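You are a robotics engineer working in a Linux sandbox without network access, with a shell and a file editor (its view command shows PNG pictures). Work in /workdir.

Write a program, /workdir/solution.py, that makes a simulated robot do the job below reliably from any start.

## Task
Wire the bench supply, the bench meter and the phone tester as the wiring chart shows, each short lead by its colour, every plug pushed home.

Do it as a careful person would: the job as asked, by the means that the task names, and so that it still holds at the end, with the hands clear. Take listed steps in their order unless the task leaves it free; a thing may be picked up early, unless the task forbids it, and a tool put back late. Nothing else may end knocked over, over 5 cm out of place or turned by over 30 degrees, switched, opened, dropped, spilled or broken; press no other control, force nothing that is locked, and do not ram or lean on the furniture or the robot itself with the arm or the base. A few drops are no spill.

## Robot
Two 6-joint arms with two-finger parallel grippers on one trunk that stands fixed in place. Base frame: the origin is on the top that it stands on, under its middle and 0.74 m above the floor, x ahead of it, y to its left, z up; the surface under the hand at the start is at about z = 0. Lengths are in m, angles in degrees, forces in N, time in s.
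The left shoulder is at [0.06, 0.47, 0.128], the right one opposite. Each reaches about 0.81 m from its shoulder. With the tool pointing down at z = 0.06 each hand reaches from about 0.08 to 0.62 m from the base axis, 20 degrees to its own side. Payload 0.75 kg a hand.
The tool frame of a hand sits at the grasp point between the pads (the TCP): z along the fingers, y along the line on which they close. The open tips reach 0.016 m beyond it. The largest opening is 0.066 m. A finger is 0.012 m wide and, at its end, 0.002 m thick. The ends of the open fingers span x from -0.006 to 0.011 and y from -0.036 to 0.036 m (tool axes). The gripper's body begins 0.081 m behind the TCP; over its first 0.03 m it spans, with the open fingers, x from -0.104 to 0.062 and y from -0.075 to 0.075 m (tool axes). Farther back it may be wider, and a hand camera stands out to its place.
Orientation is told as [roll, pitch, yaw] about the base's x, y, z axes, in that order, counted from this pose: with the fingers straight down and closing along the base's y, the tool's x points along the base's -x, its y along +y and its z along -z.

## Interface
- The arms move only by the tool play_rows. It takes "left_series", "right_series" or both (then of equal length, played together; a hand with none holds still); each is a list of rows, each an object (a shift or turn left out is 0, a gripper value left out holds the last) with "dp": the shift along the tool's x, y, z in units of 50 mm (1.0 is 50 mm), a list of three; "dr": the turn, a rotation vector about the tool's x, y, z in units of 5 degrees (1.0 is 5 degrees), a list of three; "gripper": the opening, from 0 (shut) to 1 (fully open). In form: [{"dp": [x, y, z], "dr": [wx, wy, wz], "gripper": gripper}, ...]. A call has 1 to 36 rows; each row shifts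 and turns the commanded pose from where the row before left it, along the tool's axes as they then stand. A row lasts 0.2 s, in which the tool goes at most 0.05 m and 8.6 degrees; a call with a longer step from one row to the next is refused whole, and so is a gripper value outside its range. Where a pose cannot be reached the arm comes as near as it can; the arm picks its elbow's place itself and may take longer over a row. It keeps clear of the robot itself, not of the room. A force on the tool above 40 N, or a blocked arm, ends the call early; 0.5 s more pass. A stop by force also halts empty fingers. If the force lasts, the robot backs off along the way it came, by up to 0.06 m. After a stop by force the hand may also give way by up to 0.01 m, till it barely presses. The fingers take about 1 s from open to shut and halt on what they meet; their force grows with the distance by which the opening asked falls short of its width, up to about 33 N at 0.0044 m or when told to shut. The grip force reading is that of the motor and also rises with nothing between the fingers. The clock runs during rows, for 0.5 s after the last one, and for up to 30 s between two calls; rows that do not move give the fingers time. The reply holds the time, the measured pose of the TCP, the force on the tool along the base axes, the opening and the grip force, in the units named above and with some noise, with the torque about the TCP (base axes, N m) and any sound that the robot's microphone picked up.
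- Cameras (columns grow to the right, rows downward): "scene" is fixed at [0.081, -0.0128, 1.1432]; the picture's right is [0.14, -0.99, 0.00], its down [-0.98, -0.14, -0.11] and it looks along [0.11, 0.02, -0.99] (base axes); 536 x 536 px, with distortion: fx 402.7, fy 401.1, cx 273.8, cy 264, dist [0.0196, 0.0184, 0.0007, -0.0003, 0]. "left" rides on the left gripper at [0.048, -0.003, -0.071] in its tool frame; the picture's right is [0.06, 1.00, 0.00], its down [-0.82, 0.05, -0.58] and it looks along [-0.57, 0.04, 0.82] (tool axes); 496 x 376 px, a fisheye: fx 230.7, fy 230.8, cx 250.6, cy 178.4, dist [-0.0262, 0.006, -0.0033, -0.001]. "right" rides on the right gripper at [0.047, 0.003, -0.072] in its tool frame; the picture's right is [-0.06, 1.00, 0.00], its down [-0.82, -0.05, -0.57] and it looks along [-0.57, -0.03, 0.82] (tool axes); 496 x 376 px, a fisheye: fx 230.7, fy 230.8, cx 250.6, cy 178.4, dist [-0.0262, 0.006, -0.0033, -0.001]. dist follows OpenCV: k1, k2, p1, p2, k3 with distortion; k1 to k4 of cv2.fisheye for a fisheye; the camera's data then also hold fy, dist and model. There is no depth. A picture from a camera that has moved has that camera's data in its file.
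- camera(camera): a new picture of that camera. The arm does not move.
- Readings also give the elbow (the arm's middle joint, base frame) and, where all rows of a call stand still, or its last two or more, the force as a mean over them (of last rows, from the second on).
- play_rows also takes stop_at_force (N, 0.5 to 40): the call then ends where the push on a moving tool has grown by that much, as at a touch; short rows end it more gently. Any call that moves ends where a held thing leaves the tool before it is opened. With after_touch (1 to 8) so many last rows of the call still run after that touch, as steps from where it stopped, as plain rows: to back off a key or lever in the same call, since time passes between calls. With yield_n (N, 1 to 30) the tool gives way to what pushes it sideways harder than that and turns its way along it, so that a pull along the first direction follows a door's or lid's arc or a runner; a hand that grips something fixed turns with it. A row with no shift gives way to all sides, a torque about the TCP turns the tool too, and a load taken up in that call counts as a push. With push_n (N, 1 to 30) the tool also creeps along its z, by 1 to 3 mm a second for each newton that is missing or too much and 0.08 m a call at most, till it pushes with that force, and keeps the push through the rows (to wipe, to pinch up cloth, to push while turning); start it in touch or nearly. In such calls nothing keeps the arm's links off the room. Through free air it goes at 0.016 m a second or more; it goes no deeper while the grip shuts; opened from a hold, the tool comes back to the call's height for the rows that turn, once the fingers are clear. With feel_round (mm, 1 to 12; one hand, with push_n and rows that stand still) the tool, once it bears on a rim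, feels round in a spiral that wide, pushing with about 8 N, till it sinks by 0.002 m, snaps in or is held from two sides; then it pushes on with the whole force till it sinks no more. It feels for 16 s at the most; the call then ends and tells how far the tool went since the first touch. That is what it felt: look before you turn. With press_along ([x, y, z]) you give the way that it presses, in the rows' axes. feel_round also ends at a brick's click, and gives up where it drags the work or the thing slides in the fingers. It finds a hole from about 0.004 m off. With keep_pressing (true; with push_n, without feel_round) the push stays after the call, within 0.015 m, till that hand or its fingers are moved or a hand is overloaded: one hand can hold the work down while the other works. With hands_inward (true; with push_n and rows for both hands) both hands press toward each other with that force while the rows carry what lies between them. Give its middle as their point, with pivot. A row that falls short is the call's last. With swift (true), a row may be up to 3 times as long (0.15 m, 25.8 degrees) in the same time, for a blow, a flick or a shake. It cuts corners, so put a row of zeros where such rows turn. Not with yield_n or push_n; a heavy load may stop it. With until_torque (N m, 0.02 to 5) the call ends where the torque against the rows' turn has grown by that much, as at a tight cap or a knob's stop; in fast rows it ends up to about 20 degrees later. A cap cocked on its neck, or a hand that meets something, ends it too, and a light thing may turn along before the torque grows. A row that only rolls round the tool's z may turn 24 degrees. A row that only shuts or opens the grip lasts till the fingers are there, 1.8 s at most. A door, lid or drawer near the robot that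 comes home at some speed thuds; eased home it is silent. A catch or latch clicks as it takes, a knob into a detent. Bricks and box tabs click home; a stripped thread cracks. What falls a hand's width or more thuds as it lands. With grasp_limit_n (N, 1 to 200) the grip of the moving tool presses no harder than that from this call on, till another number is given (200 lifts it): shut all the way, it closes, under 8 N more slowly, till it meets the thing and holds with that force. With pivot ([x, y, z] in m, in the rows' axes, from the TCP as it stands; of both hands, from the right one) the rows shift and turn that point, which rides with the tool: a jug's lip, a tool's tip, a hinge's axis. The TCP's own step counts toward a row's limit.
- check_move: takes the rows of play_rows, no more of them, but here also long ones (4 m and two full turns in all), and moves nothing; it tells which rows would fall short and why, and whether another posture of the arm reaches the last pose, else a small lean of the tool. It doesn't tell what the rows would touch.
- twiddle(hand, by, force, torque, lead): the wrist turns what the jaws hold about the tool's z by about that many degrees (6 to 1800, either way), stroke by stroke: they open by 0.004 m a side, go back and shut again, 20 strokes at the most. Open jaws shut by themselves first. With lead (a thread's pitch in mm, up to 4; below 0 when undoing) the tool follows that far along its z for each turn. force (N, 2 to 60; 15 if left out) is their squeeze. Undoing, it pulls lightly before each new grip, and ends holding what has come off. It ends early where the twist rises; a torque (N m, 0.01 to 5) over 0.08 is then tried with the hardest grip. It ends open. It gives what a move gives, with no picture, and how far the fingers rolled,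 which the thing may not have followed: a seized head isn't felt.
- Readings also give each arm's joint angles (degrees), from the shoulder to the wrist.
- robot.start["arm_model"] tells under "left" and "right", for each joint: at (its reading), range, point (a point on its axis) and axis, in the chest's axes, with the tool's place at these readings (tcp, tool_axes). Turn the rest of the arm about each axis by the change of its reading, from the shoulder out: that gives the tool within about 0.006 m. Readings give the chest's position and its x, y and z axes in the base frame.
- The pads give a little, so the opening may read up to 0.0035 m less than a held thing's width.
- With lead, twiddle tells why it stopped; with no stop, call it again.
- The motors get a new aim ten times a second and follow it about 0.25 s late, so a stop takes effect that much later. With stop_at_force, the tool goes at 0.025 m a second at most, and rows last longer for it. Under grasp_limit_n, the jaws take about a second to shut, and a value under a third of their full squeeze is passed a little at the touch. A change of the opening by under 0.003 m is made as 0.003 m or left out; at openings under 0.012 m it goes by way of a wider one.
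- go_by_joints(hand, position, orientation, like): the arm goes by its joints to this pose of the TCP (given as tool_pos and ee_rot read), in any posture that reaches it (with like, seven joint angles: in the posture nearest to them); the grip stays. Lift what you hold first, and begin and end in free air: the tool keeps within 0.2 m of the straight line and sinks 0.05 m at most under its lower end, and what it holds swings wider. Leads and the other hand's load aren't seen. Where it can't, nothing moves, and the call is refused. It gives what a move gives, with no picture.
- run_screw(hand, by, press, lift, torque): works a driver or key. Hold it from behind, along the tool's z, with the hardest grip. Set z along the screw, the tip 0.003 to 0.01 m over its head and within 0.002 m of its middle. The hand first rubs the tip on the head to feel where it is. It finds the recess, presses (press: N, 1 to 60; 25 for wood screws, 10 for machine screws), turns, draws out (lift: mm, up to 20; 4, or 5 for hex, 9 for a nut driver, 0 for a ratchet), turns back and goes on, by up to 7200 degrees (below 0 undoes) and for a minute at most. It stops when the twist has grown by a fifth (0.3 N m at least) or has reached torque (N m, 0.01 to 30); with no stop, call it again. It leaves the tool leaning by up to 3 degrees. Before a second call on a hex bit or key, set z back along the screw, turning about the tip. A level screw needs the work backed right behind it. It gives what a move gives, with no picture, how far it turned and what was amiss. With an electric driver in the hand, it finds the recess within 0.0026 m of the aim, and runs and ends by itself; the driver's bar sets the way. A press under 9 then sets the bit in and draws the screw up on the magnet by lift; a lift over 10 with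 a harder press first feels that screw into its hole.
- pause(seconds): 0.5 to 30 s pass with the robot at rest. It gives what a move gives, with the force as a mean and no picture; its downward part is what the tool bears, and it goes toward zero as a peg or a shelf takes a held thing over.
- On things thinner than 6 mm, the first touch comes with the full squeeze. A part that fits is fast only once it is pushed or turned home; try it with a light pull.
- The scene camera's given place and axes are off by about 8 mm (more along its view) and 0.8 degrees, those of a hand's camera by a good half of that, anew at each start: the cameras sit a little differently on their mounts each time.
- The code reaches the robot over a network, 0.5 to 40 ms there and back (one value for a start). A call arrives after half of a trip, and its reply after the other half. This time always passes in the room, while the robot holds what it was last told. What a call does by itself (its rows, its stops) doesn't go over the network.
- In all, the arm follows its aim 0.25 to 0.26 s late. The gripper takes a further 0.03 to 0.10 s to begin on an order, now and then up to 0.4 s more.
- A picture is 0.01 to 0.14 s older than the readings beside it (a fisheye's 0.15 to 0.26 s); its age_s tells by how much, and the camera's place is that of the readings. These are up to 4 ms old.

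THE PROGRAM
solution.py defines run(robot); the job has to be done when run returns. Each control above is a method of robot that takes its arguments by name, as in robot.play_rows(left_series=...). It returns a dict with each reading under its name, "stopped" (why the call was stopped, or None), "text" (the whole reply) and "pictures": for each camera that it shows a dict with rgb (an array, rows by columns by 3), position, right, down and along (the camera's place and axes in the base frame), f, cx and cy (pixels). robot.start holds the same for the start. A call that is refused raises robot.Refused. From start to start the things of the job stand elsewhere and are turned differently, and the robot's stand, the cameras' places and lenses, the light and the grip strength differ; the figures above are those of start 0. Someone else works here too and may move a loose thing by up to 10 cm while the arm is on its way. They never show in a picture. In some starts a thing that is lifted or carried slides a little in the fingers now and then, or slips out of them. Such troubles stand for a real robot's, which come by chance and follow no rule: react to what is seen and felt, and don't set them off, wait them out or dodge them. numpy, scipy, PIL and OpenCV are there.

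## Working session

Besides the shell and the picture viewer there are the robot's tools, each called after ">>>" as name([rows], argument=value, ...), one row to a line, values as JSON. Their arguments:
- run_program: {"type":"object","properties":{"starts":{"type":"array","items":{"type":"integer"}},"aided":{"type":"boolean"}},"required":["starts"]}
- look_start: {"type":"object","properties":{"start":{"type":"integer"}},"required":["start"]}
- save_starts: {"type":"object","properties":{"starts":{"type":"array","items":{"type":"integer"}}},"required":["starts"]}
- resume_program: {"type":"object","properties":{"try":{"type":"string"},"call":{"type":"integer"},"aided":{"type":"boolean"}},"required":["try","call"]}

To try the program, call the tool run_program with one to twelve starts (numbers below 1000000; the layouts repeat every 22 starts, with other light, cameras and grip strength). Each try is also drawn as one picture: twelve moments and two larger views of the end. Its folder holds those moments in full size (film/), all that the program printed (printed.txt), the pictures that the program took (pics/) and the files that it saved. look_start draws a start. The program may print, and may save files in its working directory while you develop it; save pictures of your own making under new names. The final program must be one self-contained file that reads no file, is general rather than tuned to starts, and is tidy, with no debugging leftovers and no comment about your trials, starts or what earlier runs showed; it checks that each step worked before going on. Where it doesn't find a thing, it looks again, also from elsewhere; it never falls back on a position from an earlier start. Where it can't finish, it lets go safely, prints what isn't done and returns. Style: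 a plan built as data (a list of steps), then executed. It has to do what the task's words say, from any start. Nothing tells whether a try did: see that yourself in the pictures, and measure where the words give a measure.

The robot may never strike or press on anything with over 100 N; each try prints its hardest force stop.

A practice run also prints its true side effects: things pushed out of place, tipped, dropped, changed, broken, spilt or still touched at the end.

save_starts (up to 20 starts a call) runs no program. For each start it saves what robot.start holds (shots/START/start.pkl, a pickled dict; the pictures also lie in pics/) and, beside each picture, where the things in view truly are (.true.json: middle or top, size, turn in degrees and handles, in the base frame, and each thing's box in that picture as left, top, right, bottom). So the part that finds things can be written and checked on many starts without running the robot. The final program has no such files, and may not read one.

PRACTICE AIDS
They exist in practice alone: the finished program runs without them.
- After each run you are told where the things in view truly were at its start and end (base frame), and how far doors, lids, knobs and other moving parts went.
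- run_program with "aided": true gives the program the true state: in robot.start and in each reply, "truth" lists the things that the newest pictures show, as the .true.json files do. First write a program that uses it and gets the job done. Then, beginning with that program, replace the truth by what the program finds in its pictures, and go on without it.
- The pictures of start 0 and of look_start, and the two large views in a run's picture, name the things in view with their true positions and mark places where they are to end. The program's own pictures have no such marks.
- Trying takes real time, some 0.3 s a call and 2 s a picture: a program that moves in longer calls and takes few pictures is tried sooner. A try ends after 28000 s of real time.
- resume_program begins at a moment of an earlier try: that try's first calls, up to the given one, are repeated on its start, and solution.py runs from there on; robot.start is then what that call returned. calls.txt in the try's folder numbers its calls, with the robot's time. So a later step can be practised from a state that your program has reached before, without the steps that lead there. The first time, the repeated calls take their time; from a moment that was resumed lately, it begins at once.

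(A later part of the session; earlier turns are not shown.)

>>> run_program(starts=[201,209,210,211,212,213,214,215,216,217,218,219])

```text
start 201: the program ran to its end; ended at 1303 s after 899 calls; force stops 0; side effects: none; picture: runs/032_start201/film.png
truly, at the start (base frame, m): short yellow lead middle [0.135, -0.087, 0.003]; yellow test plug middle [0.242, -0.033, 0.006], turned -91.0 degrees; yellow test plug middle [0.242, -0.145, 0.006], turned -91.0 degrees; short blue lead middle [0.241, -0.165, 0.003]; blue test plug middle [0.344, -0.102, 0.006], turned -86.0 degrees; blue test plug middle [0.351, -0.214, 0.006], turned -86.0 degrees; short red lead middle [0.241, -0.313, 0.003]; red test plug middle [0.342, -0.247, 0.006], turned -85.0 degrees; red test plug middle [0.353, -0.358, 0.006], turned -85.0 degrees; short black lead middle [0.308, -0.551, 0.003]; black test plug middle [0.383, -0.457, 0.006], turned -66.0 degrees; black test plug middle [0.428, -0.559, 0.006], turned -66.0 degrees; teal sleeve middle [0.326, 0.435, 0.027], turned -78.0 degrees; phone tester middle [0.458, -0.36, 0.047], turned -87.0 degrees; power bank leaflet middle [0.575, 0.32, 0.133], turned -90.0 degrees; bench supply middle [0.461, -0.22, 0.04], turned -90.0 degrees
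truly, at the end (base frame, m): short yellow lead middle [0.301, -0.215, 0.02]; yellow test plug middle [0.395, -0.105, 0.032], turned -90.0 degrees; yellow test plug middle [0.395, -0.323, 0.032], turned -90.0 degrees; short blue lead middle [0.292, -0.323, 0.015]; blue test plug middle [0.395, -0.255, 0.032], turned -90.0 degrees; blue test plug middle [0.395, -0.393, 0.032], turned -90.0 degrees; short red lead middle [0.291, -0.124, 0.015]; red test plug middle [0.395, -0.065, 0.032], turned -90.0 degrees; red test plug middle [0.395, -0.185, 0.032], turned -90.0 degrees; short black lead middle [0.292, -0.291, 0.015]; black test plug middle [0.395, -0.22, 0.032], turned -90.0 degrees; black test plug middle [0.395, -0.358, 0.032], turned -90.0 degrees; teal sleeve middle [0.326, 0.435, 0.027], turned -78.0 degrees; phone tester middle [0.462, -0.358, 0.047], turned -90.0 degrees; power bank leaflet middle [0.575, 0.32, 0.133], turned -90.0 degrees; bench supply middle [0.462, -0.22, 0.04], turned -90.0 degrees
All four leads are wired as the chart shows, with every plug home.

start 209: the program ran to its end; ended at 1265 s after 885 calls; force stops 0; side effects: none; picture: runs/032_start209/film.png
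truly, at the start (base frame, m): short yellow lead middle [0.199, 0.112, 0.003]; yellow test plug middle [0.318, 0.138, 0.006], turned -107.0 degrees; yellow test plug middle [0.285, 0.03, 0.006], turned -107.0 degrees; short blue lead middle [0.227, -0.094, 0.003]; blue test plug middle [0.32, -0.018, 0.006], turned -78.0 degrees; blue test plug middle [0.343, -0.127, 0.006], turned -78.0 degrees; short red lead middle [0.216, -0.286, 0.004]; red test plug middle [0.269, -0.179, 0.006], turned -54.0 degrees; red test plug middle [0.336, -0.268, 0.006], turned -54.0 degrees; short black lead middle [0.241, -0.345, 0.003]; black test plug middle [0.36, -0.322, 0.006], turned -107.0 degrees; black test plug middle [0.328, -0.429, 0.006], turned -107.0 degrees; teal sleeve middle [0.326, 0.485, 0.027], turned -78.0 degrees; black cell shell middle [0.221, 0.48, 0.018], turned -82.0 degrees; steel cradle middle [0.326, 0.37, 0.012], turned -90.0 degrees; phone tester middle [0.461, -0.305, 0.047], turned -90.0 degrees
truly, at the end (base frame, m): short yellow lead middle [0.301, -0.164, 0.02]; yellow test plug middle [0.395, -0.053, 0.032], turned -90.0 degrees; yellow test plug middle [0.395, -0.27, 0.032], turned -90.0 degrees; short blue lead middle [0.291, -0.271, 0.015]; blue test plug middle [0.395, -0.208, 0.032], turned -90.0 degrees; blue test plug middle [0.395, -0.34, 0.032], turned -90.0 degrees; short red lead middle [0.291, -0.077, 0.015]; red test plug middle [0.395, -0.013, 0.032], turned -90.0 degrees; red test plug middle [0.395, -0.138, 0.032], turned -90.0 degrees; short black lead middle [0.291, -0.238, 0.015]; black test plug middle [0.395, -0.173, 0.032], turned -90.0 degrees; black test plug middle [0.395, -0.305, 0.032], turned -90.0 degrees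; teal sleeve middle [0.326, 0.485, 0.027], turned -78.0 degrees; black cell shell middle [0.221, 0.48, 0.018], turned -82.0 degrees; steel cradle middle [0.326, 0.37, 0.012], turned -90.0 degrees; phone tester middle [0.462, -0.305, 0.047], turned -90.0 degrees
All four leads are wired as the chart shows, with every plug home.

start 210: the program ran to its end; ended at 1256 s after 872 calls; force stops 0; side effects: none; picture: runs/032_start210/film.png
truly, at the start (base frame, m): short yellow lead middle [0.216, 0.027, 0.003]; yellow test plug middle [0.282, 0.128, 0.006], turned -61.0 degrees; yellow test plug middle [0.337, 0.03, 0.006], turned -61.0 degrees; short blue lead middle [0.223, -0.101, 0.003]; blue test plug middle [0.322, -0.033, 0.006], turned -83.0 degrees; blue test plug middle [0.335, -0.145, 0.006], turned -83.0 degrees; short red lead middle [0.203, -0.199, 0.003]; red test plug middle [0.264, -0.095, 0.006], turned -58.0 degrees; red test plug middle [0.323, -0.19, 0.006], turned -58.0 degrees; short black lead middle [0.342, -0.462, 0.003]; black test plug middle [0.445, -0.4, 0.006], turned -86.0 degrees; black test plug middle [0.452, -0.512, 0.006], turned -86.0 degrees; teal sleeve middle [0.326, 0.485, 0.027], turned -78.0 degrees; phone tester middle [0.449, -0.31, 0.047], turned -92.0 degrees; power bank leaflet middle [0.575, 0.37, 0.133], turned -90.0 degrees; steel cradle middle [0.326, 0.37, 0.012], turned -90.0 degrees
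truly, at the end (base frame, m): short yellow lead middle [0.301, -0.169, 0.028]; yellow test plug middle [0.395, -0.055, 0.032], turned -90.0 degrees; yellow test plug middle [0.395, -0.276, 0.032], turned -90.0 degrees; short blue lead middle [0.29, -0.272, 0.015]; blue test plug middle [0.391, -0.202, 0.032], turned -93.0 degrees; blue test plug middle [0.395, -0.346, 0.032], turned -90.0 degrees; short red lead middle [0.29, -0.073, 0.016]; red test plug middle [0.395, -0.015, 0.032], turned -90.0 degrees; red test plug middle [0.395, -0.133, 0.032], turned -93.0 degrees; short black lead middle [0.296, -0.255, 0.021]; black test plug middle [0.393, -0.168, 0.032], turned 87.0 degrees; black test plug middle [0.395, -0.311, 0.032], turned -90.0 degrees; teal sleeve middle [0.326, 0.485, 0.027], turned -78.0 degrees; phone tester middle [0.462, -0.311, 0.047], turned -90.0 degrees; power bank leaflet middle [0.575, 0.37, 0.133], turned -90.0 degrees; steel cradle middle [0.326, 0.37, 0.012], turned -90.0 degrees
All four leads are wired as the chart shows, with every plug home.

start 211: the program ran to its end; ended at 1336 s after 914 calls; force stops 0; side effects: none; picture: runs/032_start211/film.png
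truly, at the start (base frame, m): short yellow lead middle [0.212, -0.065, 0.003]; yellow test plug middle [0.332, -0.044, 0.006], turned -107.0 degrees; yellow test plug middle [0.295, -0.151, 0.006], turned -106.0 degrees; short blue lead middle [0.185, -0.148, 0.003]; blue test plug middle [0.294, -0.097, 0.006], turned -92.0 degrees; blue test plug middle [0.289, -0.209, 0.006], turned -92.0 degrees; short red lead middle [0.23, -0.286, 0.004]; red test plug middle [0.346, -0.253, 0.006], turned -103.0 degrees; red test plug middle [0.322, -0.362, 0.006], turned -101.0 degrees; short black lead middle [0.201, -0.317, 0.003]; black test plug middle [0.328, -0.305, 0.006], turned -104.0 degrees; black test plug middle [0.275, -0.404, 0.006], turned -112.0 degrees; teal sleeve middle [0.326, 0.435, 0.027], turned -78.0 degrees; phone tester middle [0.455, -0.368, 0.047], turned -95.0 degrees; power bank leaflet middle [0.575, 0.32, 0.133], turned -90.0 degrees; steel cradle middle [0.326, 0.32, 0.012], turned -90.0 degrees
truly, at the end (base frame, m): short yellow lead middle [0.303, -0.221, 0.02]; yellow test plug middle [0.395, -0.105, 0.032], turned -90.0 degrees; yellow test plug middle [0.395, -0.335, 0.032], turned -90.0 degrees; short blue lead middle [0.293, -0.327, 0.015]; blue test plug middle [0.395, -0.255, 0.032], turned -90.0 degrees; blue test plug middle [0.395, -0.405, 0.032], turned -90.0 degrees; short red lead middle [0.292, -0.132, 0.016]; red test plug middle [0.395, -0.065, 0.032], turned -90.0 degrees; red test plug middle [0.395, -0.185, 0.032], turned -90.0 degrees; short black lead middle [0.293, -0.294, 0.015]; black test plug middle [0.395, -0.22, 0.032], turned -90.0 degrees; black test plug middle [0.395, -0.37, 0.032], turned -90.0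 degrees; teal sleeve middle [0.326, 0.435, 0.027], turned -78.0 degrees; phone tester middle [0.462, -0.37, 0.047], turned -90.0 degrees; power bank leaflet middle [0.575, 0.32, 0.133], turned -90.0 degrees; steel cradle middle [0.326, 0.32, 0.012], turned -90.0 degrees
All four leads are wired as the chart shows, with every plug home.

start 212: the program ran to its end; ended at 1188 s after 842 calls; force stops 0; side effects: none; picture: runs/032_start212/film.png
truly, at the start (base frame, m): short yellow lead middle [0.128, -0.064, 0.003]; yellow test plug middle [0.224, 0.009, 0.006], turned -82.0 degrees; yellow test plug middle [0.241, -0.101, 0.006], turned -79.0 degrees; short blue lead middle [0.227, -0.105, 0.003]; blue test plug middle [0.303, -0.016, 0.006], turned -69.0 degrees; blue test plug middle [0.351, -0.116, 0.006], turned -72.0 degrees; short red lead middle [0.244, -0.126, 0.003]; red test plug middle [0.353, -0.068, 0.006], turned -89.0 degrees; red test plug middle [0.349, -0.181, 0.006], turned -89.0 degrees; short black lead middle [0.253, -0.423, 0.003]; black test plug middle [0.372, -0.407, 0.006], turned -110.0 degrees; black test plug middle [0.334, -0.512, 0.006], turned -110.0 degrees; teal sleeve middle [0.326, 0.485, 0.027], turned -78.0 degrees; steel cradle middle [0.326, 0.37, 0.012], turned -90.0 degrees; power bank leaflet middle [0.575, 0.37, 0.133], turned -90.0 degrees; black cell shell middle [0.221, 0.48, 0.018], turned -82.0 degrees
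truly, at the end (base frame, m): short yellow lead middle [0.301, -0.161, 0.02]; yellow test plug middle [0.395, -0.051, 0.032], turned -90.0 degrees; yellow test plug middle [0.395, -0.27, 0.032], turned -90.0 degrees; short blue lead middle [0.292, -0.273, 0.015]; blue test plug middle [0.395, -0.205, 0.032], turned -90.0 degrees; blue test plug middle [0.395, -0.34, 0.032], turned -90.0 degrees; short red lead middle [0.291, -0.074, 0.015]; red test plug middle [0.395, -0.011, 0.032], turned -90.0 degrees; red test plug middle [0.395, -0.135, 0.032], turned -90.0 degrees; short black lead middle [0.292, -0.237, 0.015]; black test plug middle [0.395, -0.17, 0.032], turned -90.0 degrees; black test plug middle [0.395, -0.305, 0.032], turned -90.0 degrees; teal sleeve middle [0.326, 0.485, 0.027], turned -78.0 degrees; steel cradle middle [0.326, 0.37, 0.012], turned -90.0 degrees; power bank leaflet middle [0.575, 0.37, 0.133], turned -90.0 degrees; black cell shell middle [0.221, 0.48, 0.018], turned -82.0 degrees
All four leads are wired as the chart shows, with every plug home.

start 213: the program ran to its end; ended at 1411 s after 984 calls; force stops 0; side effects: none; picture: runs/032_start213/film.png
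truly, at the start (base frame, m): short yellow lead middle [0.176, -0.049, 0.003]; yellow test plug middle [0.268, 0.028, 0.006], turned -79.0 degrees; yellow test plug middle [0.292, -0.082, 0.006], turned -79.0 degrees; short blue lead middle [0.222, -0.083, 0.003]; blue test plug middle [0.334, -0.04, 0.006], turned -96.0 degrees; blue test plug middle [0.322, -0.151, 0.006], turned -96.0 degrees; short red lead middle [0.202, -0.212, 0.003]; red test plug middle [0.327, -0.186, 0.006], turned -101.0 degrees; red test plug middle [0.281, -0.293, 0.006], turned -104.0 degrees; short black lead middle [0.167, -0.309, 0.003]; black test plug middle [0.256, -0.225, 0.006], turned -76.0 degrees; black test plug middle [0.283, -0.335, 0.006], turned -76.0 degrees; teal sleeve middle [0.326, 0.485, 0.027], turned -78.0 degrees; power bank leaflet middle [0.575, 0.37, 0.133], turned -90.0 degrees; steel cradle middle [0.326, 0.37, 0.012], turned -90.0 degrees; phone tester middle [0.458, -0.319, 0.047], turned -94.0 degrees
truly, at the end (base frame, m): short yellow lead middle [0.304, -0.171, 0.02]; yellow test plug middle [0.395, -0.055, 0.032], turned -90.0 degrees; yellow test plug middle [0.395, -0.286, 0.032], turned -90.0 degrees; short blue lead middle [0.293, -0.277, 0.014]; blue test plug middle [0.395, -0.205, 0.032], turned -90.0 degrees; blue test plug middle [0.395, -0.356, 0.032], turned -90.0 degrees; short red lead middle [0.291, -0.08, 0.016]; red test plug middle [0.395, -0.015, 0.032], turned -90.0 degrees; red test plug middle [0.395, -0.135, 0.032], turned -90.0 degrees; short black lead middle [0.293, -0.245, 0.015]; black test plug middle [0.395, -0.17, 0.032], turned -90.0 degrees; black test plug middle [0.395, -0.321, 0.032], turned -90.0 degrees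; teal sleeve middle [0.326, 0.485, 0.027], turned -78.0 degrees; power bank leaflet middle [0.575, 0.37, 0.133], turned -90.0 degrees; steel cradle middle [0.326, 0.37, 0.012], turned -90.0 degrees; black cell shell middle [0.221, 0.48, 0.018], turned -82.0 degrees
All four leads are wired as the chart shows, with every plug home.

start 214: the program ran to its end; ended at 1273 s after 894 calls; force stops 0; side effects: none; picture: runs/032_start214/film.png
truly, at the start (base frame, m): short yellow lead middle [0.153, 0.05, 0.003]; yellow test plug middle [0.253, 0.116, 0.006], turned -84.0 degrees; yellow test plug middle [0.264, 0.004, 0.006], turned -84.0 degrees; short blue lead middle [0.181, -0.084, 0.003]; blue test plug middle [0.299, -0.056, 0.006], turned -104.0 degrees; blue test plug middle [0.271, -0.165, 0.006], turned -104.0 degrees; short red lead middle [0.241, -0.21, 0.003]; red test plug middle [0.357, -0.176, 0.006], turned -102.0 degrees; red test plug middle [0.334, -0.286, 0.006], turned -101.0 degrees; short black lead middle [0.13, -0.232, 0.003]; black test plug middle [0.251, -0.244, 0.006], turned -123.0 degrees; black test plug middle [0.189, -0.337, 0.006], turned -123.0 degrees; teal sleeve middle [0.326, 0.485, 0.027], turned -78.0 degrees; black cell shell middle [0.221, 0.48, 0.018], turned -82.0 degrees; steel cradle middle [0.326, 0.37, 0.012], turned -90.0 degrees; orange button middle [0.211, 0.37, 0.006], turned -90.0 degrees
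truly, at the end (base frame, m): short yellow lead middle [0.3, -0.163, 0.02]; yellow test plug middle [0.395, -0.055, 0.032], turned -90.0 degrees; yellow test plug middle [0.395, -0.27, 0.032], turned -90.0 degrees; short blue lead middle [0.292, -0.271, 0.015]; blue test plug middle [0.395, -0.205, 0.032], turned -90.0 degrees; blue test plug middle [0.395, -0.34, 0.032], turned -90.0 degrees; short red lead middle [0.291, -0.076, 0.015]; red test plug middle [0.395, -0.015, 0.032], turned -90.0 degrees; red test plug middle [0.395, -0.135, 0.032], turned -90.0 degrees; short black lead middle [0.292, -0.236, 0.015]; black test plug middle [0.395, -0.17, 0.032], turned -90.0 degrees; black test plug middle [0.395, -0.305, 0.032], turned -90.0 degrees; teal sleeve middle [0.326, 0.485, 0.027], turned -78.0 degrees; black cell shell middle [0.221, 0.48, 0.018], turned -82.0 degrees; steel cradle middle [0.326, 0.37, 0.012], turned -90.0 degrees; orange button middle [0.211, 0.37, 0.006], turned -90.0 degrees
All four leads are wired as the chart shows, with every plug home.

start 215: the program ran to its end; ended at 1431 s after 981 calls; force stops 0; side effects: none; picture: runs/032_start215/film.png
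truly, at the start (base frame, m): short yellow lead middle [0.147, -0.021, 0.003]; yellow test plug middle [0.253, 0.037, 0.006], turned -89.0 degrees; yellow test plug middle [0.255, -0.075, 0.006], turned -89.0 degrees; short blue lead middle [0.167, -0.14, 0.003]; blue test plug middle [0.29, -0.121, 0.006], turned -108.0 degrees; blue test plug middle [0.247, -0.229, 0.006], turned -107.0 degrees; short red lead middle [0.213, -0.233, 0.003]; red test plug middle [0.312, -0.167, 0.006], turned -86.0 degrees; red test plug middle [0.326, -0.278, 0.006], turned -85.0 degrees; short black lead middle [0.272, -0.503, 0.003]; black test plug middle [0.347, -0.408, 0.006], turned -66.0 degrees; black test plug middle [0.392, -0.511, 0.006], turned -66.0 degrees; teal sleeve middle [0.326, 0.485, 0.027], turned -78.0 degrees; black cell shell middle [0.221, 0.48, 0.018], turned -82.0 degrees; phone tester middle [0.445, -0.309, 0.047], turned -94.0 degrees; steel cradle middle [0.326, 0.37, 0.012], turned -90.0 degrees
truly, at the end (base frame, m): short yellow lead middle [0.308, -0.153, 0.022]; yellow test plug middle [0.395, -0.027, 0.032], turned -90.0 degrees; yellow test plug middle [0.395, -0.278, 0.032], turned -90.0 degrees; short blue lead middle [0.293, -0.268, 0.022]; blue test plug middle [0.395, -0.205, 0.032], turned -86.0 degrees; blue test plug middle [0.395, -0.348, 0.032], turned 90.0 degrees; short red lead middle [0.293, -0.06, 0.015]; red test plug middle [0.395, 0.013, 0.032], turned -90.0 degrees; red test plug middle [0.395, -0.135, 0.032], turned -90.0 degrees; short black lead middle [0.292, -0.24, 0.015]; black test plug middle [0.395, -0.17, 0.032], turned -90.0 degrees; black test plug middle [0.395, -0.313, 0.032], turned -90.0 degrees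; teal sleeve middle [0.326, 0.485, 0.027], turned -78.0 degrees; black cell shell middle [0.221, 0.48, 0.018], turned -82.0 degrees; phone tester middle [0.462, -0.313, 0.047], turned -90.0 degrees; steel cradle middle [0.326, 0.37, 0.012], turned -90.0 degrees
All four leads are wired as the chart shows, with every plug home.

start 216: the program ran to its end; ended at 1315 s after 906 calls; force stops 0; side effects: none; picture: runs/032_start216/film.png
truly, at the start (base frame, m): short yellow lead middle [0.136, -0.049, 0.003]; yellow test plug middle [0.246, 0.001, 0.006], turned -93.0 degrees; yellow test plug middle [0.24, -0.111, 0.006], turned -94.0 degrees; short blue lead middle [0.222, -0.098, 0.003]; blue test plug middle [0.333, -0.05, 0.006], turned -94.0 degrees; blue test plug middle [0.324, -0.162, 0.006], turned -94.0 degrees; short red lead middle [0.208, -0.243, 0.003]; red test plug middle [0.322, -0.204, 0.006], turned -99.0 degrees; red test plug middle [0.305, -0.315, 0.006], turned -99.0 degrees; short black lead middle [0.253, -0.47, 0.003]; black test plug middle [0.316, -0.368, 0.006], turned -59.0 degrees; black test plug middle [0.373, -0.464, 0.006], turned -59.0 degrees; teal sleeve middle [0.326, 0.485, 0.027], turned -78.0 degrees; steel cradle middle [0.326, 0.37, 0.012], turned -90.0 degrees; power bank leaflet middle [0.575, 0.37, 0.133], turned -90.0 degrees; black cell shell middle [0.221, 0.48, 0.018], turned -82.0 degrees
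truly, at the end (base frame, m): short yellow lead middle [0.299, -0.168, 0.02]; yellow test plug middle [0.395, -0.063, 0.032], turned -91.0 degrees; yellow test plug middle [0.395, -0.273, 0.032], turned -90.0 degrees; short blue lead middle [0.292, -0.273, 0.015]; blue test plug middle [0.395, -0.205, 0.032], turned -90.0 degrees; blue test plug middle [0.395, -0.343, 0.032], turned -90.0 degrees; short red lead middle [0.29, -0.077, 0.015]; red test plug middle [0.395, -0.023, 0.032], turned -90.0 degrees; red test plug middle [0.395, -0.135, 0.032], turned -90.0 degrees; short black lead middle [0.292, -0.238, 0.015]; black test plug middle [0.395, -0.17, 0.032], turned -90.0 degrees; black test plug middle [0.395, -0.308, 0.032], turned -90.0 degrees; teal sleeve middle [0.326, 0.485, 0.027], turned -78.0 degrees; steel cradle middle [0.326, 0.37, 0.012], turned -90.0 degrees; power bank leaflet middle [0.575, 0.37, 0.133], turned -90.0 degrees; black cell shell middle [0.221, 0.48, 0.018], turned -82.0 degrees
All four leads are wired as the chart shows, with every plug home.

start 217: the program ran to its end; ended at 1328 s after 922 calls; force stops 0; side effects: none; picture: runs/032_start217/film.png
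truly, at the start (base frame, m): short yellow lead middle [0.21, -0.003, 0.003]; yellow test plug middle [0.327, 0.021, 0.006], turned -105.0 degrees; yellow test plug middle [0.298, -0.087, 0.006], turned -108.0 degrees; short blue lead middle [0.203, -0.06, 0.003]; blue test plug middle [0.317, -0.021, 0.006], turned -99.0 degrees; blue test plug middle [0.3, -0.132, 0.006], turned -99.0 degrees; short red lead middle [0.197, -0.195, 0.003]; red test plug middle [0.317, -0.187, 0.006], turned -114.0 degrees; red test plug middle [0.272, -0.29, 0.006], turned -114.0 degrees; short black lead middle [0.211, -0.281, 0.003]; black test plug middle [0.326, -0.244, 0.006], turned -100.0 degrees; black test plug middle [0.307, -0.355, 0.006], turned -100.0 degrees; teal sleeve middle [0.326, 0.485, 0.027], turned -78.0 degrees; black cell shell middle [0.221, 0.48, 0.018], turned -82.0 degrees; phone tester middle [0.461, -0.305, 0.047], turned -90.0 degrees; steel cradle middle [0.326, 0.37, 0.012], turned -90.0 degrees
truly, at the end (base frame, m): short yellow lead middle [0.299, -0.166, 0.018]; yellow test plug middle [0.395, -0.062, 0.032], turned -91.0 degrees; yellow test plug middle [0.395, -0.27, 0.032], turned -90.0 degrees; short blue lead middle [0.291, -0.271, 0.015]; blue test plug middle [0.395, -0.206, 0.032], turned -90.0 degrees; blue test plug middle [0.395, -0.34, 0.032], turned -90.0 degrees; short red lead middle [0.291, -0.079, 0.016]; red test plug middle [0.395, -0.023, 0.032], turned -90.0 degrees; red test plug middle [0.395, -0.136, 0.032], turned -90.0 degrees; short black lead middle [0.292, -0.237, 0.015]; black test plug middle [0.395, -0.171, 0.032], turned -90.0 degrees; black test plug middle [0.395, -0.305, 0.032], turned -90.0 degrees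; teal sleeve middle [0.326, 0.485, 0.027], turned -78.0 degrees; black cell shell middle [0.221, 0.48, 0.018], turned -82.0 degrees; steel cradle middle [0.326, 0.37, 0.012], turned -90.0 degrees; phone tester middle [0.462, -0.305, 0.047], turned -90.0 degrees
All four leads are wired as the chart shows, with every plug home.

start 218: the program ran to its end; ended at 1465 s after 1011 calls; force stops 0; side effects: none; picture: runs/032_start218/film.png
truly, at the start (base frame, m): short yellow lead middle [0.189, -0.096, 0.003]; yellow test plug middle [0.278, -0.015, 0.006], turned -76.0 degrees; yellow test plug middle [0.306, -0.124, 0.006], turned -76.0 degrees; short blue lead middle [0.188, -0.148, 0.003]; blue test plug middle [0.3, -0.09, 0.006], turned -86.0 degrees; blue test plug middle [0.29, -0.201, 0.006], turned -88.0 degrees; short red lead middle [0.246, -0.28, 0.003]; red test plug middle [0.358, -0.236, 0.006], turned -96.0 degrees; red test plug middle [0.346, -0.347, 0.006], turned -96.0 degrees; short black lead middle [0.301, -0.468, 0.003]; black test plug middle [0.421, -0.457, 0.006], turned -112.0 degrees; black test plug middle [0.378, -0.561, 0.006], turned -112.0 degrees; teal sleeve middle [0.326, 0.435, 0.027], turned -78.0 degrees; steel cradle middle [0.326, 0.32, 0.012], turned -90.0 degrees; power bank leaflet middle [0.575, 0.32, 0.133], turned -90.0 degrees; black cell shell middle [0.221, 0.43, 0.018], turned -82.0 degrees
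truly, at the end (base frame, m): short yellow lead middle [0.3, -0.212, 0.018]; yellow test plug middle [0.395, -0.105, 0.032], turned -90.0 degrees; yellow test plug middle [0.395, -0.319, 0.032], turned -90.0 degrees; short blue lead middle [0.297, -0.315, 0.032]; blue test plug middle [0.396, -0.255, 0.032], turned -90.0 degrees; blue test plug middle [0.395, -0.389, 0.032], turned 90.0 degrees; short red lead middle [0.291, -0.127, 0.015]; red test plug middle [0.395, -0.065, 0.032], turned -90.0 degrees; red test plug middle [0.395, -0.185, 0.032], turned -90.0 degrees; short black lead middle [0.311, -0.285, 0.016]; black test plug middle [0.395, -0.22, 0.032], turned 90.0 degrees; black test plug middle [0.395, -0.354, 0.032], turned 90.0 degrees; teal sleeve middle [0.326, 0.435, 0.027], turned -78.0 degrees; steel cradle middle [0.326, 0.32, 0.012], turned -90.0 degrees; power bank leaflet middle [0.575, 0.32, 0.133], turned -90.0 degrees; black cell shell middle [0.221, 0.43, 0.018], turned -82.0 degrees
All four leads are wired as the chart shows, with every plug home.

start 219: the program ran to its end; ended at 1242 s after 876 calls; force stops 0; side effects: none; picture: runs/032_start219/film.png
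truly, at the start (base frame, m): short yellow lead middle [0.238, 0.037, 0.003]; yellow test plug middle [0.357, 0.06, 0.006], turned -107.0 degrees; yellow test plug middle [0.324, -0.047, 0.006], turned -107.0 degrees; short blue lead middle [0.251, -0.221, 0.003]; blue test plug middle [0.357, -0.16, 0.006], turned -89.0 degrees; blue test plug middle [0.358, -0.271, 0.006], turned -88.0 degrees; short red lead middle [0.245, -0.258, 0.003]; red test plug middle [0.357, -0.204, 0.006], turned -90.0 degrees; red test plug middle [0.348, -0.316, 0.006], turned -91.0 degrees; short black lead middle [0.258, -0.445, 0.003]; black test plug middle [0.348, -0.365, 0.006], turned -76.0 degrees; black test plug middle [0.375, -0.474, 0.006], turned -76.0 degrees; teal sleeve middle [0.326, 0.435, 0.027], turned -78.0 degrees; steel cradle middle [0.326, 0.32, 0.012], turned -90.0 degrees; power bank leaflet middle [0.575, 0.32, 0.133], turned -90.0 degrees; black cell shell middle [0.221, 0.43, 0.018], turned -82.0 degrees
truly, at the end (base frame, m): short yellow lead middle [0.302, -0.218, 0.019]; yellow test plug middle [0.395, -0.105, 0.032], turned -90.0 degrees; yellow test plug middle [0.395, -0.329, 0.032], turned -90.0 degrees; short blue lead middle [0.292, -0.327, 0.016]; blue test plug middle [0.395, -0.255, 0.032], turned -90.0 degrees; blue test plug middle [0.395, -0.4, 0.032], turned -90.0 degrees; short red lead middle [0.291, -0.126, 0.015]; red test plug middle [0.395, -0.065, 0.032], turned -90.0 degrees; red test plug middle [0.395, -0.185, 0.032], turned -90.0 degrees; short black lead middle [0.292, -0.291, 0.015]; black test plug middle [0.395, -0.22, 0.032], turned -90.0 degrees; black test plug middle [0.395, -0.364, 0.032], turned -90.0 degrees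; teal sleeve middle [0.326, 0.435, 0.027], turned -78.0 degrees; steel cradle middle [0.326, 0.32, 0.012], turned -90.0 degrees; power bank leaflet middle [0.575, 0.32, 0.133], turned -90.0 degrees; black cell shell middle [0.221, 0.43, 0.018], turned -82.0 degrees
All four leads are wired as the chart shows, with every plug home.
```

```bash
cd /workdir; cat > en2.py <<'EOF'
import sys,glob,cv2,numpy as np
rows=[]
for f in sys.argv[1:]:
    P=sorted(glob.glob(f'runs/{f}/pics/*_right.png'),key=lambda p:int(p.split('/')[-1].split('_')[0]))
    rows.append(np.hstack([cv2.resize(cv2.imread(P[k])[30:190,135:365][::-1,::-1],None,fx=1.8,fy=1.8,interpolation=cv2.INTER_CUBIC) for k in (-8,-5,-1)]))
cv2.imwrite('v/o.png',np.vstack(rows))
EOF
python3 en2.py 032_start210 032_start218
```

```text
(no output)
```

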